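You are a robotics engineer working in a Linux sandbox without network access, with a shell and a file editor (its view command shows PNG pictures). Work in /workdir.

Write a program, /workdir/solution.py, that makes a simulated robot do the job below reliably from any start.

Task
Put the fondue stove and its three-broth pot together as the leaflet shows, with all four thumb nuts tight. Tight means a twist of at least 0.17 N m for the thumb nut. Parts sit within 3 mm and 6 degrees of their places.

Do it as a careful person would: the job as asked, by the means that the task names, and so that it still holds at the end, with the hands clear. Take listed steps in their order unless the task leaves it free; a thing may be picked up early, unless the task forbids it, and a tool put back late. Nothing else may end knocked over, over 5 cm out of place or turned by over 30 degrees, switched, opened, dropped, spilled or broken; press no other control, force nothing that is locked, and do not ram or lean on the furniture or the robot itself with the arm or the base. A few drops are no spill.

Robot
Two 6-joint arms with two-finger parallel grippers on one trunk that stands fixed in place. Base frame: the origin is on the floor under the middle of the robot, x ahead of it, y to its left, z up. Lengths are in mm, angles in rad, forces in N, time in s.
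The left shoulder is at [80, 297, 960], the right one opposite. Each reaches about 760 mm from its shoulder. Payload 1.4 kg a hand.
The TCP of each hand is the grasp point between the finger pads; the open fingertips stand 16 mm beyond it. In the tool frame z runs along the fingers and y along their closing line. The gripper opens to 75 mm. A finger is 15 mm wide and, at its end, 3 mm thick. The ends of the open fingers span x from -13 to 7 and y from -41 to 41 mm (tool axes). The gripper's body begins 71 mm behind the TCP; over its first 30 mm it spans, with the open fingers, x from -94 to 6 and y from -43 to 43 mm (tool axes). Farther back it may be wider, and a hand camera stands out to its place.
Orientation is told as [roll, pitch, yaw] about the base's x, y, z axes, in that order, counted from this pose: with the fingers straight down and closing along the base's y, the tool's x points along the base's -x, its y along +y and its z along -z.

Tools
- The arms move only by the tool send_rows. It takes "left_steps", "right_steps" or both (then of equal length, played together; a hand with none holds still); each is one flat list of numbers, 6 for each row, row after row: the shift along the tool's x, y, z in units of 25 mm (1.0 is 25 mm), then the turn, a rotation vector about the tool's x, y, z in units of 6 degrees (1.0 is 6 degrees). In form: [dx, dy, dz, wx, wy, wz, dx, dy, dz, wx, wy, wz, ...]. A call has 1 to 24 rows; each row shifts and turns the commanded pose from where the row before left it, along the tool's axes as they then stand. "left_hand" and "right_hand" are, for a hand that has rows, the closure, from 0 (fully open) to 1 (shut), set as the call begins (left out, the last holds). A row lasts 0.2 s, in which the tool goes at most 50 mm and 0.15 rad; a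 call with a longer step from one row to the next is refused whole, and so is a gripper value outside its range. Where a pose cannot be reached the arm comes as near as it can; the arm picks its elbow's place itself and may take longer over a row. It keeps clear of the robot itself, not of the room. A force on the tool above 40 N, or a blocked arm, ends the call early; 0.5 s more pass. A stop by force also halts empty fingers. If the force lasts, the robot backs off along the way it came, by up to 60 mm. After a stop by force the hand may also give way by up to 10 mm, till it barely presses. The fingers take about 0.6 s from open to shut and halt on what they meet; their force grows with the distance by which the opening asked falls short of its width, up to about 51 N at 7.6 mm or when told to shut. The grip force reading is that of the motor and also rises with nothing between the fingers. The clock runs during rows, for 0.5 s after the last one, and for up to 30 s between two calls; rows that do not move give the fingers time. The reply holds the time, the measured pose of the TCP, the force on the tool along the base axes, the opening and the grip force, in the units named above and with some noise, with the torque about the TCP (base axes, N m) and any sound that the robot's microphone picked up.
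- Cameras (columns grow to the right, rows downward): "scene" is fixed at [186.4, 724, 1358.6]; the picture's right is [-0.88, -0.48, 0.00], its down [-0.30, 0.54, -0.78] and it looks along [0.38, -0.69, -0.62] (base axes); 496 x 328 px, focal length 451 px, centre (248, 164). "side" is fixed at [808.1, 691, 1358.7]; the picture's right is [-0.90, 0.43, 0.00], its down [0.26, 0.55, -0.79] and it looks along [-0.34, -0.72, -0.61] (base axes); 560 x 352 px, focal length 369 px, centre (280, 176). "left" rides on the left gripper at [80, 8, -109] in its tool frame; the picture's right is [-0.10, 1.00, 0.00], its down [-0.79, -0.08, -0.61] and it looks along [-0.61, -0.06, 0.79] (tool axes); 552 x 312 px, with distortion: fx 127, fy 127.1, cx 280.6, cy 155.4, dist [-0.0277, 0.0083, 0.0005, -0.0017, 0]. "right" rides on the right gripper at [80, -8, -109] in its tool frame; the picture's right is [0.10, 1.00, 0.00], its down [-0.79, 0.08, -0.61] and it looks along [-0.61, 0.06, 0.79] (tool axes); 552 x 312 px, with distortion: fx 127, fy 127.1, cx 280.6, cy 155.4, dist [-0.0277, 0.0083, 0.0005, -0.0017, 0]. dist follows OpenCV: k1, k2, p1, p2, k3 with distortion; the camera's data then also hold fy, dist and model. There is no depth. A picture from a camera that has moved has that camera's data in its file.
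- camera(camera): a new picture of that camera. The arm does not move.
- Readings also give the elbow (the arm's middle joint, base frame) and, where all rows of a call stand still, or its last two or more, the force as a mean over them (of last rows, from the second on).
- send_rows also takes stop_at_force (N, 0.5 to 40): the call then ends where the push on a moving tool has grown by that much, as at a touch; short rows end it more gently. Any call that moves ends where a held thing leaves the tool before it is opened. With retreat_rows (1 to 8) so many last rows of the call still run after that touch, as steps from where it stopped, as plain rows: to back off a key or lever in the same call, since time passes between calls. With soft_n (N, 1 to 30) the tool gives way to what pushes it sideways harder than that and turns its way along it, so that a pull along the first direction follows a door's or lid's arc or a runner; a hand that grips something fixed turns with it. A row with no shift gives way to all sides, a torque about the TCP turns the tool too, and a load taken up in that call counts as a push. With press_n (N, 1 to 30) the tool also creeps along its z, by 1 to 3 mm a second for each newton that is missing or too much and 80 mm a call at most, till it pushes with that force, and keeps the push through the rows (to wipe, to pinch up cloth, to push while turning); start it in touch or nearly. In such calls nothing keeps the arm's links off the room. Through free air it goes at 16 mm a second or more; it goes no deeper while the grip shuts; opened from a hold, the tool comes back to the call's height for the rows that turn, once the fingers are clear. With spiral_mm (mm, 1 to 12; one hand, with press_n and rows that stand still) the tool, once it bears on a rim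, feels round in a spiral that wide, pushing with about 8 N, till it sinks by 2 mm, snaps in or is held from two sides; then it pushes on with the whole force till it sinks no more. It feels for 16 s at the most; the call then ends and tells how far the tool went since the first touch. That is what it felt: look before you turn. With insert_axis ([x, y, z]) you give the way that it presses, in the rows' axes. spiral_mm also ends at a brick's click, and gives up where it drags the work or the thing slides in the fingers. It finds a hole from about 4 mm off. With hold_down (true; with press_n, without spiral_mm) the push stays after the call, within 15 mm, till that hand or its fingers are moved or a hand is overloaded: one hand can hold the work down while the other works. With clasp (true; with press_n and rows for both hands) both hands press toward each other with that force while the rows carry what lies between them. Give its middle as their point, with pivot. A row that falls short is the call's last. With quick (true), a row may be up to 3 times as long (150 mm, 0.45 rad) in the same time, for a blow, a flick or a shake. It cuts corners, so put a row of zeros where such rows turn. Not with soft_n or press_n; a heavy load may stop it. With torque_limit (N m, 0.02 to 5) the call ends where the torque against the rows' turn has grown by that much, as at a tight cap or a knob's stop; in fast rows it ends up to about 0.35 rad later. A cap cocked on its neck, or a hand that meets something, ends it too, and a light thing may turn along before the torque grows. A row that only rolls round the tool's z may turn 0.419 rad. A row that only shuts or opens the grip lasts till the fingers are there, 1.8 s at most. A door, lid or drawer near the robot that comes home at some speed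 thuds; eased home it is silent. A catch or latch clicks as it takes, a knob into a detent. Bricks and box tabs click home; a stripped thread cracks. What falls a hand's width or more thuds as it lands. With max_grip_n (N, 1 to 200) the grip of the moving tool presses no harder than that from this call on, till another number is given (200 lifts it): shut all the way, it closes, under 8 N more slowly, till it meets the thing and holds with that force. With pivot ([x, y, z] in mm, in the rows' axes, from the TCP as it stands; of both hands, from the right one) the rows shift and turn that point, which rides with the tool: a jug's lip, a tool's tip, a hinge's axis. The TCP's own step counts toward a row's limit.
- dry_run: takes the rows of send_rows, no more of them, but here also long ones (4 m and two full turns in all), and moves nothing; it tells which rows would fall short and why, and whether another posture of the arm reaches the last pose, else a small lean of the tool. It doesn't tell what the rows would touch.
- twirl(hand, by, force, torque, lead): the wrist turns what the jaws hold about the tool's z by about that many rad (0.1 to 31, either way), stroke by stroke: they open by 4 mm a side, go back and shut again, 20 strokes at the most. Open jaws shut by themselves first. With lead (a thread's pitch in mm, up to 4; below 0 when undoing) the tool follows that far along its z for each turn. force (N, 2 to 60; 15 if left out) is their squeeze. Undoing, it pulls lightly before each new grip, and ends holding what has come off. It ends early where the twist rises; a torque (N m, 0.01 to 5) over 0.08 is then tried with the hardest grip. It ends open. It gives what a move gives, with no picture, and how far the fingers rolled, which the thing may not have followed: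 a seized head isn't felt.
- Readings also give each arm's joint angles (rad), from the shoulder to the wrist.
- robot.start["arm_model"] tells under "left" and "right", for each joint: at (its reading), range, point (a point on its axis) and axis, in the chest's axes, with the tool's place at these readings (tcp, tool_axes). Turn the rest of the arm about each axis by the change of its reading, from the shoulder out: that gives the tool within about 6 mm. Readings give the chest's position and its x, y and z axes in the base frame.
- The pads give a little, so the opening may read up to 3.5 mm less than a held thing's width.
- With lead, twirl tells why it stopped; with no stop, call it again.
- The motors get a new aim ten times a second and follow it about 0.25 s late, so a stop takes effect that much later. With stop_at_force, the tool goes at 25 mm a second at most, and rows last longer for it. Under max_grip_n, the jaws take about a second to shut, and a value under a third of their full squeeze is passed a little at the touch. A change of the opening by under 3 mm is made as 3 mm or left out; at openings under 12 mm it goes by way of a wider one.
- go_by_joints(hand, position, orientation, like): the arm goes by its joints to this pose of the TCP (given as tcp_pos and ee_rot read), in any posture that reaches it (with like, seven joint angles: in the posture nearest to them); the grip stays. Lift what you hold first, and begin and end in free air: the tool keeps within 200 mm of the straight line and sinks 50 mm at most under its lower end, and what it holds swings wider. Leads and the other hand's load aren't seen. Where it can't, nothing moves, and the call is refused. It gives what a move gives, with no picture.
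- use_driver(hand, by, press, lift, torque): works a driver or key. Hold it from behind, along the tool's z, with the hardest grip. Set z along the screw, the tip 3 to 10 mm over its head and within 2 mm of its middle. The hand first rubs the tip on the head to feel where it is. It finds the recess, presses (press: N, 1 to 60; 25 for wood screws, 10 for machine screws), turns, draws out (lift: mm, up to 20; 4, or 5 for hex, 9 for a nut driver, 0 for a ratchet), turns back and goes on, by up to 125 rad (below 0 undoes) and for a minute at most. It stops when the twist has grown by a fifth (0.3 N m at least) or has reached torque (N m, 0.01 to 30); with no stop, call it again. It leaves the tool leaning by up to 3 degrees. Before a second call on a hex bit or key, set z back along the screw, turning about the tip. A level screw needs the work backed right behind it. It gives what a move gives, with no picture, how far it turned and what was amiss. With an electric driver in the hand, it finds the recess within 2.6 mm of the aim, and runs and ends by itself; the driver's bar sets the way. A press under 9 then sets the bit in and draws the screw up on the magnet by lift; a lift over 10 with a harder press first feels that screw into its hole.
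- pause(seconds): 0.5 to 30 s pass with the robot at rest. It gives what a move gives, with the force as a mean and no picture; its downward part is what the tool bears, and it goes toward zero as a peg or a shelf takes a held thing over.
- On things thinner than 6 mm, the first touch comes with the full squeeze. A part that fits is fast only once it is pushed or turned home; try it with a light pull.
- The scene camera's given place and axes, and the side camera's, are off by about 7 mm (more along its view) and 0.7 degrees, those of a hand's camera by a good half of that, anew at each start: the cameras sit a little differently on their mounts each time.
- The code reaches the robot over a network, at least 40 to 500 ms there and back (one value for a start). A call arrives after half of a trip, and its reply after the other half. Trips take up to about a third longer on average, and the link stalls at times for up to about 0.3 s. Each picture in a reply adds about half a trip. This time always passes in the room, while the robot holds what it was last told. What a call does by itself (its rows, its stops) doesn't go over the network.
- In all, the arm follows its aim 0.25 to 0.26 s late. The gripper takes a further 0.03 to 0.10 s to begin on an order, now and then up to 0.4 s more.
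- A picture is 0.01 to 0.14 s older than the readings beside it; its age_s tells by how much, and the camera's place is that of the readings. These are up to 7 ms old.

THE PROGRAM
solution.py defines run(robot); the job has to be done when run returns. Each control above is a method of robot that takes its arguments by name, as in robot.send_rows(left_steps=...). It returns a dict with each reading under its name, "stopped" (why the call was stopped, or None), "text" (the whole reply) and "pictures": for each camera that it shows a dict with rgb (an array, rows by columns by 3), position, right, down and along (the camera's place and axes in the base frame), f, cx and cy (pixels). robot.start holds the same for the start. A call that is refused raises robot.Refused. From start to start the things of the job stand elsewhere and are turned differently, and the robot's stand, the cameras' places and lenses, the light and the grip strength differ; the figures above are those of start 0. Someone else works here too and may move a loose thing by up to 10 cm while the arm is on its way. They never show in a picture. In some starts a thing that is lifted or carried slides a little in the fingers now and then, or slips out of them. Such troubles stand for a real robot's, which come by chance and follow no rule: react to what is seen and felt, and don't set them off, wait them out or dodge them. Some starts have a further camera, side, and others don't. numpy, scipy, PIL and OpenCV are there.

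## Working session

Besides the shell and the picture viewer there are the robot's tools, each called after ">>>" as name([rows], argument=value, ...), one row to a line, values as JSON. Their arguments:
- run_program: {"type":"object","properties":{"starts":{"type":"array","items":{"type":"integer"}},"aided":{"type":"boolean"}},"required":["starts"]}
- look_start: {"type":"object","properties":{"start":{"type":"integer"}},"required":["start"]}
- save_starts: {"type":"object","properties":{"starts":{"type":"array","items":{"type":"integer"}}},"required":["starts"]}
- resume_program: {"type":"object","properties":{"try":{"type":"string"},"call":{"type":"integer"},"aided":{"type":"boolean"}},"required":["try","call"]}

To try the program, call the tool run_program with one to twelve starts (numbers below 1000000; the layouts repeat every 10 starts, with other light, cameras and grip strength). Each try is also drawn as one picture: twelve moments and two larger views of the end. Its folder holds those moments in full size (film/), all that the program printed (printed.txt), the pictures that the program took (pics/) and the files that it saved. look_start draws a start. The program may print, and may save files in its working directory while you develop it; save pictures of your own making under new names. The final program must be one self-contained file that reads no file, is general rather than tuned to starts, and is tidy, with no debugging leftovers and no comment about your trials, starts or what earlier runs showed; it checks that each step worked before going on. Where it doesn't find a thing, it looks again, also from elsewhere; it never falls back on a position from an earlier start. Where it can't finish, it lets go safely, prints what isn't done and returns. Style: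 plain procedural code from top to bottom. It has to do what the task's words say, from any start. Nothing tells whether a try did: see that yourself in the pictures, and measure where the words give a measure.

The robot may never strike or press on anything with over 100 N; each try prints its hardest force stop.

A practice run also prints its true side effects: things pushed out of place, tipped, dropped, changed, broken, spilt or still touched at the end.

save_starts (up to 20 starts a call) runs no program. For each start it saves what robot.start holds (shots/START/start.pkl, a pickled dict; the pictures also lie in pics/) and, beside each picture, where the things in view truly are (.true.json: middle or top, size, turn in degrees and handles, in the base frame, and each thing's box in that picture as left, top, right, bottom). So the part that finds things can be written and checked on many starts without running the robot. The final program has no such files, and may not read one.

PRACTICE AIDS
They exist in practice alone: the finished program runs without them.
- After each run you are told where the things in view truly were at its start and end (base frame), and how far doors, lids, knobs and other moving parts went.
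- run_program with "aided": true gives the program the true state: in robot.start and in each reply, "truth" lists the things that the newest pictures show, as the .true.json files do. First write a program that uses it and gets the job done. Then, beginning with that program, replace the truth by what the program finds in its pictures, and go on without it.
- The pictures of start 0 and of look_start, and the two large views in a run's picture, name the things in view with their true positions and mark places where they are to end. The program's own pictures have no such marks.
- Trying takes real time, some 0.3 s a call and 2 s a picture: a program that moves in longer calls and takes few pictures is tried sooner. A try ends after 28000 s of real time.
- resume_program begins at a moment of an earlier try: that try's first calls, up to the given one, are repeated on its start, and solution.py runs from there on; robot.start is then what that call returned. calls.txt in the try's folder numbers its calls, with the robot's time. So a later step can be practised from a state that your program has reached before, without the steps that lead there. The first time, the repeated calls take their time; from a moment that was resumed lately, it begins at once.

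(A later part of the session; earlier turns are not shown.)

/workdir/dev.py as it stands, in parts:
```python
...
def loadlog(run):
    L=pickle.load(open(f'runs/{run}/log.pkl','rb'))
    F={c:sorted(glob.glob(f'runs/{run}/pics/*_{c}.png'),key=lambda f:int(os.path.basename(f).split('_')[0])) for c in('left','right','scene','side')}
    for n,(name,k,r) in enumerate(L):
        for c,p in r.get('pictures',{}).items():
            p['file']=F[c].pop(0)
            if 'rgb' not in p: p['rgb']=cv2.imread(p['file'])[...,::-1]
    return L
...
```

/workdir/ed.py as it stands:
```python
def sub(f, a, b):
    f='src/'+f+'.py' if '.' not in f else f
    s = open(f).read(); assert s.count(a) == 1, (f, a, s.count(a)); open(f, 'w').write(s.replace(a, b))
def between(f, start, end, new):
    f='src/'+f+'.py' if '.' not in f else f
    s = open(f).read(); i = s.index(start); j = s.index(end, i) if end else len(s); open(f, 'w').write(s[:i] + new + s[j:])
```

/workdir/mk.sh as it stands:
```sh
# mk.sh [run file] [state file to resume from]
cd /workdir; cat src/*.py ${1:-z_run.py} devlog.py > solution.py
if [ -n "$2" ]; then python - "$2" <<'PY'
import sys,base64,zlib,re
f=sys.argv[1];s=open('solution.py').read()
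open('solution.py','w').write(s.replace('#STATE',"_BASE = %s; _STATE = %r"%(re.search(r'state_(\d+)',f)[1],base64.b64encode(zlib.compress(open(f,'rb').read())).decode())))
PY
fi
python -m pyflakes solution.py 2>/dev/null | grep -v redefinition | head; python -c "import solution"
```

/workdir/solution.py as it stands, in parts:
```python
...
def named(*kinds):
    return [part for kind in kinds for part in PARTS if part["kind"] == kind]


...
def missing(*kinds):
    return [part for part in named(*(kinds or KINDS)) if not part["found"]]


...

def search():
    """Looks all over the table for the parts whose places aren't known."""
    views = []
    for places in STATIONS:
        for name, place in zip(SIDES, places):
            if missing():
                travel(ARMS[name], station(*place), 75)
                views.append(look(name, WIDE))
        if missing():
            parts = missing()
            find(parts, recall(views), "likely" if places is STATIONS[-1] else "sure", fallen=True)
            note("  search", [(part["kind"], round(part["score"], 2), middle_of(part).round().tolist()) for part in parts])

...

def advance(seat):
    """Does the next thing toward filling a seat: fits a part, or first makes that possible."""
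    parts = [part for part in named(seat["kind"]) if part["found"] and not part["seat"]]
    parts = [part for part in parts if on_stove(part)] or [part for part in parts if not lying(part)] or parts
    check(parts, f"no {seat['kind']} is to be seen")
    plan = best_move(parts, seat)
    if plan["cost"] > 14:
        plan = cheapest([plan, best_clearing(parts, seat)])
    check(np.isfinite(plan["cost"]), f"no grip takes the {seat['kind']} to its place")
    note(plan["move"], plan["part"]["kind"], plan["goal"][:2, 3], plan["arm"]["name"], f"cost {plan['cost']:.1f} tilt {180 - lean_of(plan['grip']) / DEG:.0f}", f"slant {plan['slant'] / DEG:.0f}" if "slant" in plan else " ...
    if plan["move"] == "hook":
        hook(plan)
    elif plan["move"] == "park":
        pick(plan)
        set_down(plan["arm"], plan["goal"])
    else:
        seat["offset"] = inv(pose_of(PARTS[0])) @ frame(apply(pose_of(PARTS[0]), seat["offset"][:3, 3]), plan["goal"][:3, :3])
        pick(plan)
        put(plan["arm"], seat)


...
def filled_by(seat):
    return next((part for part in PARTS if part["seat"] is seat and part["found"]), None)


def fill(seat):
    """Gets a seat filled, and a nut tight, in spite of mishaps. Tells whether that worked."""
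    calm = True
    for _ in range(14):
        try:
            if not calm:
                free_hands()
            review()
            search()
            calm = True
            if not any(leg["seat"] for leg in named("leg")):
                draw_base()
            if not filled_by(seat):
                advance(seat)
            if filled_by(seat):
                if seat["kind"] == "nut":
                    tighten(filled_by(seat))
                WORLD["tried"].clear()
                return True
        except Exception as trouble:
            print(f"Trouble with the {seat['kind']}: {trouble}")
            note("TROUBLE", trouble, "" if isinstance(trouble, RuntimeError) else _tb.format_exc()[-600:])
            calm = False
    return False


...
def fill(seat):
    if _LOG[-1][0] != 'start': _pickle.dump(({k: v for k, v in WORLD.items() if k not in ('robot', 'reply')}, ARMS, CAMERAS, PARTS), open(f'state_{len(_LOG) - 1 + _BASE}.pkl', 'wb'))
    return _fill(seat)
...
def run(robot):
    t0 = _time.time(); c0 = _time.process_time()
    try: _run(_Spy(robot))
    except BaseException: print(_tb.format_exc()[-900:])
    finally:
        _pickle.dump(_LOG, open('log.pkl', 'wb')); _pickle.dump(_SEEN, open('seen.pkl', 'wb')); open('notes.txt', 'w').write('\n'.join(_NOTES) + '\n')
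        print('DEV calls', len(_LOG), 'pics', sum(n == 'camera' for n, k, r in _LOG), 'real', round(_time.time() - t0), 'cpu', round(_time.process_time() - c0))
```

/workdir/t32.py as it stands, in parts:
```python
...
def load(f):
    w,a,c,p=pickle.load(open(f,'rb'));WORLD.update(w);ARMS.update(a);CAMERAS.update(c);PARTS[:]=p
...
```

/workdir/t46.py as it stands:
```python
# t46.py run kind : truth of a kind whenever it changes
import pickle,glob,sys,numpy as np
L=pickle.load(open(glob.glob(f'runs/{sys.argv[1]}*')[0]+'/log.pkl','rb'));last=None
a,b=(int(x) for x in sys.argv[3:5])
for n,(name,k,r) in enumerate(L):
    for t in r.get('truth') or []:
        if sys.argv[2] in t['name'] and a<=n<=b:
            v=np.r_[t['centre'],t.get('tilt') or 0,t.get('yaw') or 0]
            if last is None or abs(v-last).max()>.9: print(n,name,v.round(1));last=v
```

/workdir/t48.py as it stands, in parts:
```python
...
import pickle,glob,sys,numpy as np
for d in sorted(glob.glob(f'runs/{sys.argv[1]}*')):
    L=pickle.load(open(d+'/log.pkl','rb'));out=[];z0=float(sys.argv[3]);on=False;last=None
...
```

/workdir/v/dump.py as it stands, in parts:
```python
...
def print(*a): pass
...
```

```bash
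cd /workdir; export OMP_NUM_THREADS=1 OPENBLAS_NUM_THREADS=1; cat > v/e3.py <<'E'
exec(open('ed.py').read())
sub('i_work','''    calm = True
    for _ in range(14):
        try:''','''    calm, vain_searches = True, 0
    for _ in range(14):
        try:''')
sub('i_work','''            search()
            calm = True
''','''            search()
            calm, vain_searches = True, vain_searches + bool(missing(seat["kind"]))
            if vain_searches > 4 and not at_hand(seat):
                break
''')
sub('i_work','''    parts = [part for part in named(seat["kind"]) if part["found"] and not part["seat"]]
    parts = [part''','''    parts = at_hand(seat)
    parts = [part''')
sub('i_work','''def advance(seat):''','''def at_hand(seat):
    """The parts that could still go into a seat."""
    return [part for part in named(seat["kind"]) if part["found"] and not part["seat"]]


def advance(seat):''')
sub('i_work','''if vain_searches > 4 and not at_hand(seat):''','''if vain_searches > 4 and not at_hand(seat) and not filled_by(seat):''')
E
python3 v/e3.py; bash mk.sh; cat > t54.py <<'E'
# dry test: the new program against an old log, with calls served loosely
import sys
exec(open('dev.py').read())
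run=os.path.basename(glob.glob(f'runs/{sys.argv[1]}*')[0]);L=loadlog(run)
src=open('solution.py').read().replace("_pickle.dump","(lambda *a:0)").replace("open('notes.txt', 'w')","open('v/notes.txt','w')").replace("open(f'state_{len(_LOG) - 1 + _BASE}.pkl', 'wb')","0").replace("open('log.pkl', 'wb')","0").replace("open('seen.pkl', 'wb')","0")
G={};exec(compile(src,'solution.py','exec'),G)
class Loose:
    Refused=KeyError
    def __init__(s): s.start=L[0][2];s.n=0
    def __getattr__(s,name):
        def f(**k):
            if s.n>=int(sys.argv[2]): raise SystemExit
            if name=='camera':
                s.n=next(m for m in range(s.n+1,len(L)) if L[m][0]=='camera' and L[m][1]==k);return L[s.n][2]
            if L[s.n+1][0]!='camera': s.n+=1
            return next(L[m][2] for m in range(s.n,-1,-1) if L[m][0]!='camera')
        return f
G['run'](Loose())
E
python3 t54.py 021_start56 100 | tail -5 | cut -c1-200; cut -c1-130 v/notes.txt | grep -v "regain" | head -40
```

```text
Trouble in withdrawing: the right hand falls short
Trouble in withdrawing: the right hand falls short
Trouble in withdrawing: the right hand falls short
Not done: tin, cover, snuffer, leg, leg, leg, leg, ring, nut, nut, nut, nut, pot, divider, guard
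DEV calls 137 pics 26 real 96 cpu 94
17 survey bas54 pot34 rin70 tin61 cov48 cup55 snu57 dis43 gua43 leg54 leg54 leg52 leg50 nut56 nut55 nut50 nut47 div50
17 fit dish [499.3 -50.7] left cost 5.3 tilt 25 
20  hover dish 0.64/229 [-1.4 0.6 -0.]
22  hover dish 0.58/220 [-0.2 -0. -0.]
23  at [0.2 0.5 -0.3 0.2 0.4 0.1]
24  width 2.9 51.5
25  shut dish 0.59/195 [-0.3 -0.4 0.3 -0.3 -0.2 -0.1]
27  lifted dish 0.58/196 [-0.3 -0.5 -0.2 -0.2 -0.2 -0.1] 2.9 [0.1, -0.5, -2.8]
29  over dish 0.66/179 base 0.78/225 [0.2 2.8 24.1 0.6 0.4 0.6]
32   above dish 0.66/175 [0.8 0.3 9.9 -0.2 -0.3 -0.3]
41   sunk dish 0.66/175 [-0.9 0.5 -6. 0.5 1.2 -0.3]
42  probe dish 0.69/135 [-0.3 0.5 -5. 0.3 0.9 -0.2]
42   centred dish 0.69/135 [-0.3 0.5 -5. 0.2 0.9 -0.2]
46  left dish 0.70/158 [-0.2 0.7 0.7 0.6 -0.3 -0.2] base 0.81/273 [498.2 -50.2 0.3]
46 fit cup [498.1 -50.2] right cost 3.8 tilt 25 
51  hover cup 0.84/90 [1.3 3.8 0.]
53  hover cup 0.88/97 [-0.1 0. 0.]
54  at [0.4 -0. -1.3 0.1 -0.1 0.1]
55  width 56.9 51.2
56  shut cup 0.94/83 [-0.5 0.1 1.1 -0.3 -0.3 -0.2]
58  lifted cup 0.94/83 [-0.7 0.1 1.2 -0.3 -0.9 -0.2] 56.9 [0.3, -0.1, -1.7]
60  over cup 0.81/59 base 0.91/231 [0.4 6.5 22.4 -0.1 -0.1 0.4]
62   above cup 0.81/65 [-0.4 0. 9.1 -0.5 0.4 0.2]
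78   sunk cup 0.81/65 [0.5 0.7 -6.2 -0.7 1.2 0.1]
79  probe cup 0.80/49 [1.4 1.6 -6. -0.8 1.3 -0.1]
81   centred cup 0.80/49 [1.6 0.7 -6.8 -0.5 1.3 -0.2]
85  left cup 0.87/46 [0.9 0.6 0.2 -0.3 0.3 -0.1] base 0.92/260 [497.8 -51.7 -0.2]
85   review pot [580.2 -249.2 785.]
88 TROUBLE the right hand falls short 
91 TROUBLE the right hand falls short 
94 TROUBLE the right hand falls short 
97 TROUBLE the right hand falls short 
100 TROUBLE the right hand falls short 
103 TROUBLE the right hand falls short 
106 TROUBLE the right hand falls short 
109 TROUBLE the right hand falls short 
112 TROUBLE the right hand falls short 
115 TROUBLE the right hand falls short 
118 TROUBLE the right hand falls short 
121 TROUBLE the right hand falls short 
```

```bash
cd /workdir; python3 t46.py 021_start56 pot 0 100 | head -3; grep -h "review" runs/02[01]*/notes.txt | cut -c1-60; python3 - <<'E'
import pickle
S=pickle.load(open('/workdir/runs/021_start56/seen.pkl','rb'))
print([(n,round(t[2],2),int(t[3])) for n in S if n<100 for t in S[n]['things'] if t[0]=='pot' and t[3]>12])
E
```

```text
0 start [ 583. -242.  785.    0.   -3.]
154   review leg [637.2 233.9 780.]
523   review divider [513.9 -456.3 821.5]
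50   review divider [390. -419.9 821.5]
288   review leg [421.2 357.9 780.]
441   review nut [487. 125.8 746.5]
1161   review divider [406.3 -360.5 821.5]
139   review divider [491.9 -415.1 821.5]
850   review divider [338.5 -449.4 821.5]
186   review divider [436.5 -404.1 821.5]
[(7, np.float64(0.79), 74), (8, np.float64(0.74), 122), (10, np.float64(0.8), 92), (11, np.float64(0.86), 171), (13, np.float64(0.6), 76), (14, np.float64(0.83), 89), (16, np.float64(0.83), 63), (17, np.float64(0.53), 29), (20, np.float64(0.71), 89), (22, np.float64(0.73), 80), (25, np.float64(0.87), 57), (27, np.float64(0.74), 84), (29, np.float64(0.82), 47), (32, np.float64(0.82), 50), (42, np.float64(0.81), 53), (46, np.float64(0.75), 68), (60, np.float64(0.0), 48), (62, np.float64(0.0), 52), (80, np.float64(0.0), 43), (86, np.float64(0.42), 83), (98, np.float64(0.7), 93)]
```

```bash
cd /workdir; rm -rf src_v5; cp -r src src_v5; bash mk.sh
```

```text
(no output)
```

>>> run_program(starts=[70,71,72,73,74,75,76,77,78,79,80,83], aided=true)

```text
start 70: the program ran to its end; ended at 2233 s after 1260 calls; force stops 0; side effects: none; picture: runs/022_start70/film.png
truly, at the start (base frame, mm): steel drip dish middle [661.0, 322.0, 750.0], turned 44.0 degrees; black burner cup middle [381.0, -110.0, 754.0], turned -90.0 degrees; blue fuel tin middle [309.0, -24.0, 759.0], turned 147.0 degrees; brass flame cover middle [391.0, 14.0, 749.0], turned -92.0 degrees; snuffer lid middle [375.0, 148.0, 751.0], turned -119.0 degrees; wooden leg middle [472.0, 276.0, 780.0], turned 106.0 degrees; wooden leg middle [423.0, 356.0, 780.0], turned -14.0 degrees; wooden leg middle [390.0, -49.0, 780.0], turned -88.0 degrees; wooden leg middle [362.0, 268.0, 780.0], turned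 123.0 degrees; black support ring middle [637.0, 149.0, 745.0], turned 84.0 degrees; red enamel pot middle [590.0, -267.0, 785.0], turned -89.0 degrees; three-way divider middle [410.0, -416.0, 788.0], turned -95.0 degrees; splash guard middle [407.0, -236.0, 751.0], turned -97.0 degrees; thumb nut middle [424.0, 223.0, 746.0], turned -33.0 degrees; thumb nut middle [450.0, 79.0, 746.0], turned -178.0 degrees; thumb nut middle [490.0, 128.0, 746.0], turned 77.0 degrees
truly, at the end (base frame, mm): steel drip dish middle [550.0, -49.0, 762.0], turned -46.0 degrees; black burner cup middle [550.0, -48.0, 770.0], turned -110.0 degrees; blue fuel tin middle [550.0, -47.0, 779.0], turned 127.0 degrees; brass flame cover middle [550.0, -46.0, 793.0], turned -33.0 degrees; snuffer lid middle [549.0, -46.0, 810.0], turned -140.0 degrees; wooden leg middle [483.0, 19.0, 798.0], turned 27.0 degrees; wooden leg middle [483.0, -115.0, 798.0], turned -105.0 degrees; wooden leg middle [616.0, 19.0, 798.0], turned -49.0 degrees; wooden leg middle [617.0, -115.0, 798.0], turned 45.0 degrees; black support ring middle [550.0, -48.0, 843.0], turned 90.0 degrees; red enamel pot middle [551.0, -48.0, 885.0], turned -87.0 degrees; three-way divider middle [543.0, -34.0, 900.0], turned 32.0 degrees; splash guard middle [552.0, -48.0, 934.0], turned -139.0 degrees; thumb nut middle [483.0, -116.0, 854.0], turned -94.0 degrees; thumb nut middle [617.0, 19.0, 854.0], turned -174.0 degrees; thumb nut middle [483.0, 18.0, 854.0], turned 41.0 degrees
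Trouble with the cup: the cup was not where it had been
The stove is put together.
DEV calls 1261 pics 243 real 5428 cpu 197

start 71: the program ran to its end; ended at 2350 s after 1509 calls; force stops 0; side effects: none; picture: runs/022_start71/film.png
truly, at the start (base frame, mm): steel drip dish middle [706.0, 379.0, 750.0], turned -95.0 degrees; black burner cup middle [435.0, -58.0, 754.0], turned -85.0 degrees; blue fuel tin middle [414.0, 35.0, 759.0], turned -111.0 degrees; brass flame cover middle [425.0, 131.0, 749.0], turned -98.0 degrees; snuffer lid middle [535.0, 259.0, 751.0], turned 82.0 degrees; wooden leg middle [459.0, 360.0, 780.0], turned -118.0 degrees; wooden leg middle [506.0, 407.0, 780.0], turned 105.0 degrees; wooden leg middle [516.0, 141.0, 780.0], turned -1.0 degrees; wooden leg middle [475.0, 202.0, 780.0], turned -37.0 degrees; black support ring middle [686.0, 198.0, 745.0], turned -79.0 degrees; red enamel pot middle [641.0, -247.0, 785.0], turned -90.0 degrees; three-way divider middle [398.0, -353.0, 788.0], turned 18.0 degrees; splash guard middle [449.0, -195.0, 751.0], turned -94.0 degrees; thumb nut middle [390.0, 435.0, 746.0], turned -101.0 degrees; thumb nut middle [506.0, 353.0, 746.0], turned 13.0 degrees; thumb nut middle [577.0, 326.0, 746.0], turned 120.0 degrees
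truly, at the end (base frame, mm): steel drip dish middle [540.0, -15.0, 762.0], turned -156.0 degrees; black burner cup middle [539.0, -15.0, 770.0], turned -37.0 degrees; blue fuel tin middle [538.0, -15.0, 779.0], turned -143.0 degrees; brass flame cover middle [538.0, -15.0, 793.0], turned -125.0 degrees; snuffer lid middle [537.0, -15.0, 810.0], turned 47.0 degrees; wooden leg middle [478.0, 56.0, 798.0], turned -107.0 degrees; wooden leg middle [469.0, -77.0, 798.0], turned 23.0 degrees; wooden leg middle [602.0, -86.0, 798.0], turned -7.0 degrees; wooden leg middle [612.0, 48.0, 798.0], turned -80.0 degrees; black support ring middle [541.0, -15.0, 843.0], turned -94.0 degrees; red enamel pot middle [641.0, -247.0, 785.0], turned -90.0 degrees; three-way divider middle [398.0, -353.0, 788.0], turned 18.0 degrees; splash guard middle [449.0, -195.0, 751.0], turned -94.0 degrees; thumb nut middle [603.0, -86.0, 854.0], turned 66.0 degrees; thumb nut middle [469.0, -77.0, 854.0], turned 146.0 degrees; thumb nut middle [612.0, 48.0, 854.0], turned 89.0 degrees
Trouble with the snuffer: the snuffer was not where it had been
Trouble with the nut: a part slipped out of the left hand
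Trouble with the nut: a part slipped out of the left hand
Trouble with the nut: the nut doesn't sit in its place
Trouble with the nut: the nut doesn't sit in its place
Trouble with the nut: the nut doesn't sit in its place
Trouble with the nut: the nut doesn't sit in its place
Trouble with the nut: the nut doesn't sit in its place
Trouble with the nut: the nut doesn't sit in its place
Trouble with the nut: the nut doesn't sit in its place
Trouble with the nut: a nut doesn't get tight
Trouble with the nut: a nut doesn't get tight
Trouble with the nut: a nut doesn't get tight
Trouble with the nut: a nut doesn't get tight
Trouble with the nut: a nut doesn't get tight
Trouble with the nut: a nut doesn't get tight
Trouble with the nut: a nut doesn't get tight
Not done: nut, pot, divider, guard
DEV calls 1510 pics 322 real 5917 cpu 249

start 72: the program ran to its end; ended at 2410 s after 1502 calls; force stops 1, the hardest at 40 N; side effects: none; picture: runs/022_start72/film.png
truly, at the start (base frame, mm): steel drip dish middle [714.0, 367.0, 750.0], turned -32.0 degrees; black burner cup middle [495.0, 14.0, 754.0], turned 86.0 degrees; blue fuel tin middle [414.0, -11.0, 759.0], turned 9.0 degrees; brass flame cover middle [481.0, 112.0, 749.0], turned -90.0 degrees; snuffer lid middle [443.0, 187.0, 751.0], turned 104.0 degrees; wooden leg middle [567.0, 223.0, 780.0], turned 97.0 degrees; wooden leg middle [418.0, 120.0, 780.0], turned -118.0 degrees; wooden leg middle [582.0, 383.0, 780.0], turned -51.0 degrees; wooden leg middle [534.0, 327.0, 780.0], turned 111.0 degrees; black support ring middle [699.0, 201.0, 745.0], turned -90.0 degrees; red enamel pot middle [755.0, -246.0, 785.0], turned -83.0 degrees; three-way divider middle [588.0,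 -380.0, 788.0], turned 109.0 degrees; splash guard middle [546.0, -207.0, 751.0], turned -100.0 degrees; thumb nut middle [495.0, 426.0, 746.0], turned -32.0 degrees; thumb nut middle [438.0, 300.0, 746.0], turned -87.0 degrees; thumb nut middle [499.0, 279.0, 746.0], turned -75.0 degrees
truly, at the end (base frame, mm): steel drip dish middle [622.0, -7.0, 762.0], turned -102.0 degrees; black burner cup middle [623.0, -8.0, 770.0], turned 48.0 degrees; blue fuel tin middle [623.0, -8.0, 779.0], turned -9.0 degrees; brass flame cover middle [624.0, -8.0, 793.0], turned -129.0 degrees; snuffer lid middle [625.0, -9.0, 810.0], turned 126.0 degrees; wooden leg middle [689.0, 59.0, 798.0], turned 48.0 degrees; wooden leg middle [689.0, -75.0, 798.0], turned 169.0 degrees; wooden leg middle [555.0, -74.0, 798.0], turned -128.0 degrees; wooden leg middle [555.0, 60.0, 798.0], turned 38.0 degrees; black support ring middle [622.0, -7.0, 843.0], turned -90.0 degrees; red enamel pot middle [624.0, -7.0, 885.0], turned -91.0 degrees; three-way divider middle [616.0, -21.0, 900.0], turned 150.0 degrees; splash guard middle [624.0, -6.0, 934.0], turned -118.0 degrees; thumb nut middle [555.0, 60.0, 854.0], turned -141.0 degrees; thumb nut middle [689.0, -75.0, 854.0], turned -63.0 degrees; thumb nut middle [555.0, -74.0, 854.0], turned -160.0 degrees
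Trouble with the nut: stopped in row 4 (left hand): the force on the tool passed its limit at 40 N (the readings are from after the stop); the commanded pose is now the measured one
The stove is put together.
DEV calls 1503 pics 254 real 6021 cpu 234

start 73: the program ran to its end; ended at 1430 s after 529 calls; force stops 0; side effects: st tin on the floor; picture: runs/022_start73/film.png
truly, at the start (base frame, mm): steel drip dish middle [734.0, 280.0, 750.0], turned 174.0 degrees; black burner cup middle [485.0, -135.0, 754.0], turned -72.0 degrees; blue fuel tin middle [479.0, -19.0, 759.0], turned 108.0 degrees; brass flame cover middle [473.0, 89.0, 749.0], turned 136.0 degrees; snuffer lid middle [426.0, 185.0, 751.0], turned -15.0 degrees; wooden leg middle [507.0, 279.0, 780.0], turned -25.0 degrees; wooden leg middle [556.0, 318.0, 780.0], turned 57.0 degrees; wooden leg middle [636.0, 224.0, 780.0], turned -152.0 degrees; wooden leg middle [547.0, 229.0, 780.0], turned 160.0 degrees; black support ring middle [685.0, 101.0, 745.0], turned -85.0 degrees; red enamel pot middle [714.0, -343.0, 785.0], turned -70.0 degrees; three-way divider middle [510.0, -443.0, 788.0], turned -1.0 degrees; splash guard middle [509.0, -286.0, 751.0], turned -86.0 degrees; thumb nut middle [463.0, 325.0, 746.0], turned 8.0 degrees; thumb nut middle [526.0, 165.0, 746.0], turned 173.0 degrees; thumb nut middle [555.0, 83.0, 746.0], turned -26.0 degrees
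truly, at the end (base frame, mm): steel drip dish middle [493.0, 88.0, 766.0], turned 105.0 degrees; black burner cup middle [412.0, -155.0, 754.0], turned 7.0 degrees; blue fuel tin middle [1054.0, -409.0, 24.0], turned -86.0 degrees; brass flame cover middle [392.0, -39.0, 750.0], turned 173.0 degrees; snuffer lid middle [426.0, 185.0, 751.0], turned -15.0 degrees; wooden leg middle [507.0, 279.0, 780.0], turned -25.0 degrees; wooden leg middle [556.0, 318.0, 780.0], turned 57.0 degrees; wooden leg middle [636.0, 224.0, 780.0], turned -152.0 degrees; wooden leg middle [547.0, 229.0, 780.0], turned 160.0 degrees; black support ring middle [697.0, 114.0, 745.0], turned -85.0 degrees; red enamel pot middle [714.0, -343.0, 785.0], turned -70.0 degrees; three-way divider middle [510.0, -443.0, 788.0], turned -1.0 degrees; splash guard middle [509.0, -286.0, 751.0], turned -86.0 degrees; thumb nut middle [463.0, 325.0, 746.0], turned 8.0 degrees; thumb nut middle [526.0, 165.0, 746.0], turned 173.0 degrees; thumb nut middle [551.0, 84.0, 746.0], turned -48.0 degrees
Trouble with the dish: stopped in row 15 (left hand): the held thing left the tool; the commanded pose is now the measured one
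Trouble with the dish: the tin was not where it had been
Trouble with the dish: the dish was not where it had been
Trouble with the dish: the dish was not where it had been
Trouble with the dish: the fingers don't get round the dish
Trouble with the dish: the dish was not where it had been
Trouble with the dish: the dish was not where it had been
Trouble with the dish: the dish was not where it had been
Trouble with the dish: the dish was not where it had been
Trouble with the dish: the dish was not where it had been
Trouble with the dish: the dish was not where it had been
Trouble with the dish: the dish was not where it had been
Not done: dish, cup, tin, cover, snuffer, leg, leg, leg, leg, ring, nut, nut, nut, nut, pot, divider, guard
DEV calls 530 pics 183 real 2015 cpu 503

start 74: the program ran to its end; ended at 2270 s after 1437 calls; force stops 0; side effects: none; picture: runs/022_start74/film.png
truly, at the start (base frame, mm): steel drip dish middle [709.0, 278.0, 750.0], turned -140.0 degrees; black burner cup middle [446.0, -154.0, 754.0], turned 151.0 degrees; blue fuel tin middle [418.0, -66.0, 759.0], turned -93.0 degrees; brass flame cover middle [417.0, 43.0, 749.0], turned 143.0 degrees; snuffer lid middle [507.0, 316.0, 751.0], turned -3.0 degrees; wooden leg middle [509.0, 64.0, 780.0], turned 66.0 degrees; wooden leg middle [518.0, 115.0, 780.0], turned -93.0 degrees; wooden leg middle [403.0, 246.0, 780.0], turned -168.0 degrees; wooden leg middle [447.0, 313.0, 780.0], turned -31.0 degrees; black support ring middle [678.0, 98.0, 745.0], turned -81.0 degrees; red enamel pot middle [666.0, -356.0, 785.0], turned 96.0 degrees; three-way divider middle [468.0, -453.0, 788.0], turned 88.0 degrees; splash guard middle [497.0, -296.0, 751.0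], turned -89.0 degrees; thumb nut middle [400.0, 332.0, 746.0], turned 149.0 degrees; thumb nut middle [384.0, 149.0, 746.0], turned -81.0 degrees; thumb nut middle [531.0, 165.0, 746.0], turned -5.0 degrees
truly, at the end (base frame, mm): steel drip dish middle [574.0, -123.0, 762.0], turned -159.0 degrees; black burner cup middle [575.0, -123.0, 770.0], turned -157.0 degrees; blue fuel tin middle [576.0, -122.0, 779.0], turned -120.0 degrees; brass flame cover middle [576.0, -122.0, 793.0], turned 113.0 degrees; snuffer lid middle [576.0, -122.0, 810.0], turned -112.0 degrees; wooden leg middle [642.0, -59.0, 798.0], turned 77.0 degrees; wooden leg middle [638.0, -193.0, 798.0], turned -113.0 degrees; wooden leg middle [508.0, -54.0, 798.0], turned 117.0 degrees; wooden leg middle [505.0, -189.0, 798.0], turned -118.0 degrees; black support ring middle [574.0, -123.0, 843.0], turned -92.0 degrees; red enamel pot middle [575.0, -123.0, 885.0], turned 92.0 degrees; three-way divider middle [565.0, -137.0, 900.0], turned 150.0 degrees; splash guard middle [576.0, -123.0, 934.0], turned -139.0 degrees; thumb nut middle [504.0, -188.0, 854.0], turned -96.0 degrees; thumb nut middle [642.0, -58.0, 854.0], turned -119.0 degrees; thumb nut middle [638.0, -192.0, 854.0], turned -66.0 degrees
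Trouble with the leg: the base has moved
Trouble with the leg: the base has moved
Trouble with the leg: the base has moved
Trouble with the divider: the divider was not where it had been
The stove is put together.
DEV calls 1438 pics 297 real 5493 cpu 241

start 75: the program ran to its end; ended at 2151 s after 1248 calls; force stops 0; side effects: none; picture: runs/022_start75/film.png
truly, at the start (base frame, mm): steel drip dish middle [635.0, 243.0, 750.0], turned -175.0 degrees; black burner cup middle [442.0, -219.0, 754.0], turned 155.0 degrees; blue fuel tin middle [501.0, 93.0, 759.0], turned 24.0 degrees; brass flame cover middle [504.0, 9.0, 749.0], turned -103.0 degrees; snuffer lid middle [416.0, 78.0, 751.0], turned -92.0 degrees; wooden leg middle [421.0, 154.0, 780.0], turned -40.0 degrees; wooden leg middle [511.0, 230.0, 780.0], turned -72.0 degrees; wooden leg middle [381.0, 212.0, 780.0], turned -160.0 degrees; wooden leg middle [597.0, 160.0, 780.0], turned 16.0 degrees; black support ring middle [662.0, 46.0, 745.0], turned -90.0 degrees; red enamel pot middle [682.0, -437.0, 785.0], turned 92.0 degrees; three-way divider middle [494.0, -532.0, 788.0], turned -87.0 degrees; splash guard middle [507.0, -364.0, 751.0], turned 4.0 degrees; thumb nut middle [430.0, 223.0, 746.0], turned -164.0 degrees; thumb nut middle [368.0, -152.0, 746.0], turned -163.0 degrees; thumb nut middle [363.0, 2.0, 746.0], turned 66.0 degrees
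truly, at the end (base frame, mm): steel drip dish middle [565.0, -167.0, 762.0], turned 136.0 degrees; black burner cup middle [565.0, -168.0, 770.0], turned -167.0 degrees; blue fuel tin middle [566.0, -167.0, 779.0], turned 1.0 degrees; brass flame cover middle [566.0, -167.0, 793.0], turned -114.0 degrees; snuffer lid middle [567.0, -167.0, 810.0], turned -143.0 degrees; wooden leg middle [632.0, -99.0, 798.0], turned -50.0 degrees; wooden leg middle [498.0, -100.0, 798.0], turned -131.0 degrees; wooden leg middle [633.0, -234.0, 798.0], turned 165.0 degrees; wooden leg middle [498.0, -234.0, 798.0], turned 16.0 degrees; black support ring middle [565.0, -167.0, 843.0], turned -90.0 degrees; red enamel pot middle [566.0, -167.0, 885.0], turned 89.0 degrees; three-way divider middle [559.0, -153.0, 900.0], turned 31.0 degrees; splash guard middle [567.0, -167.0, 934.0], turned 5.0 degrees; thumb nut middle [499.0, -234.0, 854.0], turned 88.0 degrees; thumb nut middle [633.0, -233.0, 854.0], turned 79.0 degrees; thumb nut middle [632.0, -99.0, 854.0], turned 47.0 degrees
Trouble with the tin: the tin doesn't sit in its place
Trouble with the nut: the grip on the nut is not right
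The stove is put together.
DEV calls 1249 pics 265 real 6131 cpu 200

start 76: the program ran to its end; ended at 2090 s after 1095 calls; force stops 0; side effects: none; picture: runs/022_start76/film.png
truly, at the start (base frame, mm): steel drip dish middle [577.0, 315.0, 750.0], turned 117.0 degrees; black burner cup middle [347.0, -124.0, 754.0], turned -80.0 degrees; blue fuel tin middle [325.0, -11.0, 759.0], turned -124.0 degrees; brass flame cover middle [423.0, 300.0, 749.0], turned 11.0 degrees; snuffer lid middle [309.0, 161.0, 751.0], turned -79.0 degrees; wooden leg middle [372.0, 201.0, 780.0], turned 23.0 degrees; wooden leg middle [429.0, 228.0, 780.0], turned -112.0 degrees; wooden leg middle [376.0, 83.0, 780.0], turned 104.0 degrees; wooden leg middle [373.0, 147.0, 780.0], turned 142.0 degrees; black support ring middle [598.0, 145.0, 745.0], turned -88.0 degrees; red enamel pot middle [583.0, -242.0, 785.0], turned -3.0 degrees; three-way divider middle [305.0, -435.0, 788.0], turned 104.0 degrees; splash guard middle [362.0, -246.0, 751.0], turned -90.0 degrees; thumb nut middle [303.0, 356.0, 746.0], turned -45.0 degrees; thumb nut middle [388.0, 367.0, 746.0], turned 45.0 degrees; thumb nut middle [455.0, 178.0, 746.0], turned 86.0 degrees
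truly, at the end (base frame, mm): steel drip dish middle [501.0, -51.0, 762.0], turned 46.0 degrees; black burner cup middle [501.0, -50.0, 770.0], turned -161.0 degrees; brass flame cover middle [500.0, -49.0, 793.0], turned 19.0 degrees; snuffer lid middle [499.0, -48.0, 810.0], turned -102.0 degrees; wooden leg middle [434.0, -117.0, 798.0], turned 33.0 degrees; wooden leg middle [434.0, 17.0, 798.0], turned -175.0 degrees; wooden leg middle [569.0, 16.0, 798.0], turned 49.0 degrees; wooden leg middle [567.0, -118.0, 798.0], turned 47.0 degrees; black support ring middle [500.0, -51.0, 843.0], turned -91.0 degrees; red enamel pot middle [501.0, -50.0, 885.0], turned 89.0 degrees; three-way divider middle [518.0, -51.0, 900.0], turned -90.0 degrees; splash guard middle [501.0, -50.0, 934.0], turned 3.0 degrees; thumb nut middle [433.0, -117.0, 854.0], turned 170.0 degrees; thumb nut middle [434.0, 17.0, 854.0], turned -7.0 degrees; thumb nut middle [567.0, -118.0, 854.0], turned 9.0 degrees; thumb nut middle [568.0, 16.0, 854.0], turned 105.0 degrees
The stove is put together.
DEV calls 1096 pics 246 real 5170 cpu 191

start 77: the program ran to its end; ended at 2450 s after 1415 calls; force stops 0; side effects: none; picture: runs/022_start77/film.png
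truly, at the start (base frame, mm): steel drip dish middle [742.0, 328.0, 750.0], turned 112.0 degrees; black burner cup middle [441.0, -103.0, 754.0], turned -94.0 degrees; blue fuel tin middle [531.0, 147.0, 759.0], turned 105.0 degrees; brass flame cover middle [438.0, 33.0, 749.0], turned 7.0 degrees; snuffer lid middle [417.0, 135.0, 751.0], turned -75.0 degrees; wooden leg middle [553.0, 372.0, 780.0], turned 166.0 degrees; wooden leg middle [529.0, 253.0, 780.0], turned -50.0 degrees; wooden leg middle [462.0, 295.0, 780.0], turned -140.0 degrees; wooden leg middle [406.0, 339.0, 780.0], turned 118.0 degrees; black support ring middle [683.0, 143.0, 745.0], turned -96.0 degrees; red enamel pot middle [717.0, -310.0, 785.0], turned -91.0 degrees; three-way divider middle [463.0, -397.0, 788.0], turned -88.0 degrees; splash guard middle [459.0, -232.0, 751.0], turned -85.0 degrees; thumb nut middle [492.0, 367.0, 746.0], turned -151.0 degrees; thumb nut middle [429.0, 232.0, 746.0], turned 4.0 degrees; thumb nut middle [593.0, 327.0, 746.0], turned 103.0 degrees
truly, at the end (base frame, mm): steel drip dish middle [568.0, -31.0, 762.0], turned 70.0 degrees; black burner cup middle [568.0, -30.0, 770.0], turned -43.0 degrees; blue fuel tin middle [569.0, -30.0, 779.0], turned 91.0 degrees; brass flame cover middle [568.0, -30.0, 793.0], turned 34.0 degrees; snuffer lid middle [568.0, -30.0, 810.0], turned -106.0 degrees; wooden leg middle [500.0, -97.0, 798.0], turned 81.0 degrees; wooden leg middle [633.0, -100.0, 798.0], turned -71.0 degrees; wooden leg middle [637.0, 34.0, 798.0], turned 137.0 degrees; wooden leg middle [502.0, 38.0, 798.0], turned 7.0 degrees; black support ring middle [569.0, -31.0, 843.0], turned -92.0 degrees; red enamel pot middle [569.0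, -31.0, 885.0], turned -91.0 degrees; three-way divider middle [560.0, -17.0, 900.0], turned 27.0 degrees; splash guard middle [569.0, -30.0, 934.0], turned -164.0 degrees; thumb nut middle [503.0, 38.0, 854.0], turned 161.0 degrees; thumb nut middle [634.0, -99.0, 854.0], turned -3.0 degrees; thumb nut middle [500.0, -96.0, 854.0], turned 42.0 degrees
Trouble with the nut: the fingers don't get round the nut
Trouble with the nut: the nut was not where it had been
Trouble with the nut: the nut has moved
Trouble with the nut: the nut was not where it had been
Trouble with the nut: the nut has moved
Trouble with the nut: the nut was not where it had been
Trouble with the pot: a part slipped out of the right hand
The stove is put together.
DEV calls 1416 pics 268 real 6005 cpu 221

start 78: the program ran to its end; ended at 2143 s after 1334 calls; force stops 0; side effects: none; picture: runs/022_start78/film.png
truly, at the start (base frame, mm): steel drip dish middle [787.0, 295.0, 750.0], turned 12.0 degrees; black burner cup middle [428.0, -116.0, 754.0], turned 69.0 degrees; blue fuel tin middle [437.0, -22.0, 759.0], turned 110.0 degrees; brass flame cover middle [431.0, 62.0, 749.0], turned -90.0 degrees; snuffer lid middle [483.0, 282.0, 751.0], turned -47.0 degrees; wooden leg middle [555.0, 271.0, 780.0], turned -43.0 degrees; wooden leg middle [416.0, 304.0, 780.0], turned -163.0 degrees; wooden leg middle [664.0, 292.0, 780.0], turned -82.0 degrees; wooden leg middle [417.0, 189.0, 780.0], turned 123.0 degrees; black support ring middle [708.0, 136.0, 745.0], turned 178.0 degrees; red enamel pot middle [705.0, -261.0, 785.0], turned -89.0 degrees; three-way divider middle [500.0, -401.0, 788.0], turned -62.0 degrees; splash guard middle [471.0, -245.0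, 751.0], turned -90.0 degrees; thumb nut middle [512.0, 109.0, 746.0], turned -42.0 degrees; thumb nut middle [606.0, 299.0, 746.0], turned 69.0 degrees; thumb nut middle [411.0, 122.0, 746.0], turned 95.0 degrees
truly, at the end (base frame, mm): steel drip dish middle [561.0, -44.0, 762.0], turned -5.0 degrees; black burner cup middle [562.0, -44.0, 770.0], turned 119.0 degrees; blue fuel tin middle [563.0, -44.0, 779.0], turned 121.0 degrees; brass flame cover middle [564.0, -44.0, 793.0], turned -50.0 degrees; snuffer lid middle [565.0, -44.0, 810.0], turned -70.0 degrees; wooden leg middle [496.0, 24.0, 798.0], turned -109.0 degrees; wooden leg middle [494.0, -110.0, 798.0], turned 118.0 degrees; wooden leg middle [628.0, -112.0, 798.0], turned -69.0 degrees; wooden leg middle [629.0, 23.0, 798.0], turned 72.0 degrees; black support ring middle [562.0, -43.0, 843.0], turned 179.0 degrees; red enamel pot middle [563.0, -43.0, 885.0], turned -89.0 degrees; three-way divider middle [555.0, -30.0, 900.0], turned 30.0 degrees; splash guard middle [564.0, -43.0, 934.0], turned -139.0 degrees; thumb nut middle [495.0, 24.0, 854.0], turned -81.0 degrees; thumb nut middle [629.0, 23.0, 854.0], turned 33.0 degrees; thumb nut middle [628.0, -111.0, 854.0], turned 58.0 degrees
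The stove is put together.
DEV calls 1335 pics 255 real 5578 cpu 227

start 79: the program ran to its end; ended at 1982 s after 1101 calls; force stops 0; side effects: none; picture: runs/022_start79/film.png
truly, at the start (base frame, mm): steel drip dish middle [515.0, 261.0, 750.0], turned -164.0 degrees; black burner cup middle [307.0, -159.0, 754.0], turned -10.0 degrees; blue fuel tin middle [342.0, -75.0, 759.0], turned -82.0 degrees; brass flame cover middle [293.0, 15.0, 749.0], turned 154.0 degrees; snuffer lid middle [338.0, 107.0, 751.0], turned -111.0 degrees; wooden leg middle [345.0, 232.0, 780.0], turned -97.0 degrees; wooden leg middle [656.0, 265.0, 780.0], turned -107.0 degrees; wooden leg middle [678.0, 219.0, 780.0], turned -113.0 degrees; wooden leg middle [279.0, 321.0, 780.0], turned 148.0 degrees; black support ring middle [536.0, 98.0, 745.0], turned -97.0 degrees; red enamel pot middle [612.0, -405.0, 785.0], turned -85.0 degrees; three-way divider middle [355.0, -451.0, 788.0], turned -107.0 degrees; splash guard middle [337.0, -289.0, 751.0], turned -87.0 degrees; thumb nut middle [403.0, 133.0, 746.0], turned -153.0 degrees; thumb nut middle [338.0, 299.0, 746.0], turned 158.0 degrees; thumb nut middle [400.0, 42.0, 746.0], turned 27.0 degrees
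truly, at the end (base frame, mm): steel drip dish middle [500.0, -99.0, 762.0], turned 166.0 degrees; black burner cup middle [499.0, -99.0, 770.0], turned -99.0 degrees; blue fuel tin middle [498.0, -99.0, 779.0], turned -129.0 degrees; brass flame cover middle [498.0, -99.0, 793.0], turned 85.0 degrees; snuffer lid middle [498.0, -98.0, 810.0], turned -147.0 degrees; wooden leg middle [567.0, -31.0, 798.0], turned -136.0 degrees; wooden leg middle [433.0, -31.0, 798.0], turned -82.0 degrees; wooden leg middle [433.0, -166.0, 798.0], turned -162.0 degrees; wooden leg middle [568.0, -165.0, 798.0], turned 121.0 degrees; black support ring middle [501.0, -99.0, 843.0], turned -90.0 degrees; red enamel pot middle [502.0, -98.0, 885.0], turned -90.0 degrees; three-way divider middle [492.0, -85.0, 900.0], turned 31.0 degrees; splash guard middle [503.0, -98.0, 934.0], turned -119.0 degrees; thumb nut middle [566.0, -31.0, 854.0], turned 169.0 degrees; thumb nut middle [433.0, -166.0, 854.0], turned 29.0 degrees; thumb nut middle [567.0, -165.0, 854.0], turned -23.0 degrees
Trouble with the nut: the nut was not where it had been
The stove is put together.
DEV calls 1102 pics 246 real 4862 cpu 186

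start 80: the program ran to its end; ended at 2008 s after 1234 calls; force stops 0; side effects: none; picture: runs/022_start80/film.png
truly, at the start (base frame, mm): steel drip dish middle [661.0, 322.0, 750.0], turned 44.0 degrees; black burner cup middle [381.0, -110.0, 754.0], turned -90.0 degrees; blue fuel tin middle [309.0, -24.0, 759.0], turned 147.0 degrees; brass flame cover middle [391.0, 14.0, 749.0], turned -92.0 degrees; snuffer lid middle [375.0, 148.0, 751.0], turned -119.0 degrees; wooden leg middle [473.0, 276.0, 780.0], turned 106.0 degrees; wooden leg middle [423.0, 356.0, 780.0], turned -14.0 degrees; wooden leg middle [390.0, -49.0, 780.0], turned -88.0 degrees; wooden leg middle [362.0, 268.0, 780.0], turned 123.0 degrees; black support ring middle [637.0, 149.0, 745.0], turned 84.0 degrees; red enamel pot middle [590.0, -267.0, 785.0], turned -89.0 degrees; three-way divider middle [410.0, -416.0, 788.0], turned -95.0 degrees; splash guard middle [407.0, -236.0, 751.0], turned -97.0 degrees; thumb nut middle [424.0, 223.0, 746.0], turned -33.0 degrees; thumb nut middle [450.0, 79.0, 746.0], turned -178.0 degrees; thumb nut middle [490.0, 128.0, 746.0], turned 77.0 degrees
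truly, at the end (base frame, mm): steel drip dish middle [550.0, -48.0, 762.0], turned -47.0 degrees; black burner cup middle [549.0, -47.0, 770.0], turned -160.0 degrees; blue fuel tin middle [550.0, -47.0, 779.0], turned 118.0 degrees; brass flame cover middle [549.0, -47.0, 793.0], turned -34.0 degrees; snuffer lid middle [549.0, -47.0, 810.0], turned -140.0 degrees; wooden leg middle [482.0, 19.0, 798.0], turned 25.0 degrees; wooden leg middle [482.0, -115.0, 798.0], turned -107.0 degrees; wooden leg middle [616.0, 20.0, 798.0], turned -48.0 degrees; wooden leg middle [617.0, -115.0, 798.0], turned 46.0 degrees; black support ring middle [550.0, -48.0, 843.0], turned 90.0 degrees; red enamel pot middle [552.0, -48.0, 885.0], turned -90.0 degrees; three-way divider middle [543.0, -34.0, 900.0], turned 30.0 degrees; splash guard middle [552.0, -47.0, 934.0], turned -148.0 degrees; thumb nut middle [483.0, -116.0, 854.0], turned -140.0 degrees; thumb nut middle [617.0, 19.0, 854.0], turned 160.0 degrees; thumb nut middle [483.0, 18.0, 854.0], turned 49.0 degrees
Trouble with the nut: the nut was not where it had been
The stove is put together.
DEV calls 1235 pics 239 real 5108 cpu 190

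start 83: the program ran to its end; ended at 1083 s after 562 calls; force stops 0; side effects: none; picture: runs/022_start83/film.png
truly, at the start (base frame, mm): steel drip dish middle [734.0, 280.0, 750.0], turned 174.0 degrees; black burner cup middle [485.0, -135.0, 754.0], turned -72.0 degrees; blue fuel tin middle [479.0, -19.0, 759.0], turned 108.0 degrees; brass flame cover middle [474.0, 89.0, 749.0], turned 136.0 degrees; snuffer lid middle [426.0, 185.0, 751.0], turned -15.0 degrees; wooden leg middle [507.0, 279.0, 780.0], turned -25.0 degrees; wooden leg middle [556.0, 318.0, 780.0], turned 57.0 degrees; wooden leg middle [636.0, 224.0, 780.0], turned -152.0 degrees; wooden leg middle [547.0, 229.0, 780.0], turned 160.0 degrees; black support ring middle [685.0, 101.0, 745.0], turned -85.0 degrees; red enamel pot middle [714.0, -343.0, 785.0], turned -70.0 degrees; three-way divider middle [510.0, -443.0, 788.0], turned -1.0 degrees; splash guard middle [509.0, -286.0, 751.0], turned -86.0 degrees; thumb nut middle [463.0, 325.0, 746.0], turned 8.0 degrees; thumb nut middle [526.0, 165.0, 746.0], turned 173.0 degrees; thumb nut middle [555.0, 83.0, 746.0], turned -26.0 degrees
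truly, at the end (base frame, mm): steel drip dish middle [614.0, -107.0, 762.0], turned 82.0 degrees; black burner cup middle [614.0, -106.0, 770.0], turned -28.0 degrees; blue fuel tin middle [614.0, -105.0, 779.0], turned 66.0 degrees; brass flame cover middle [614.0, -105.0, 793.0], turned 165.0 degrees; snuffer lid middle [614.0, -104.0, 810.0], turned -46.0 degrees; wooden leg middle [680.0, -40.0, 798.0], turned -60.0 degrees; wooden leg middle [546.0, -40.0, 798.0], turned -12.0 degrees; wooden leg middle [547.0, -175.0, 798.0], turned -155.0 degrees; wooden leg middle [680.0, -175.0, 798.0], turned 131.0 degrees; black support ring middle [614.0, -108.0, 843.0], turned -90.0 degrees; red enamel pot middle [714.0, -343.0, 785.0], turned -70.0 degrees; three-way divider middle [510.0, -443.0, 788.0], turned -1.0 degrees; splash guard middle [509.0, -286.0, 751.0], turned -86.0 degrees; thumb nut middle [524.0, 21.0, 753.0], turned -105.0 degrees; thumb nut middle [526.0, 165.0, 746.0], turned 173.0 degrees; thumb nut middle [549.0, 18.0, 746.0], turned -23.0 degrees
Trouble with the tin: the tin doesn't sit in its place
Trouble with the nut: a part slipped out of the right hand
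Trouble with the nut: no grip takes the nut to its place
Trouble with the nut: no grip takes the nut to its place
Trouble with the nut: no grip takes the nut to its place
Trouble with the nut: no grip takes the nut to its place
Trouble with the nut: no grip takes the nut to its place
Trouble with the nut: no grip takes the nut to its place
Trouble with the nut: no grip takes the nut to its place
Trouble with the nut: no grip takes the nut to its place
Trouble with the nut: no grip takes the nut to its place
Trouble with the nut: no grip takes the nut to its place
Trouble with the nut: no grip takes the nut to its place
Trouble with the nut: no grip takes the nut to its place
Not done: nut, nut, nut, nut, pot, divider, guard
DEV calls 563 pics 157 real 2187 cpu 314
```

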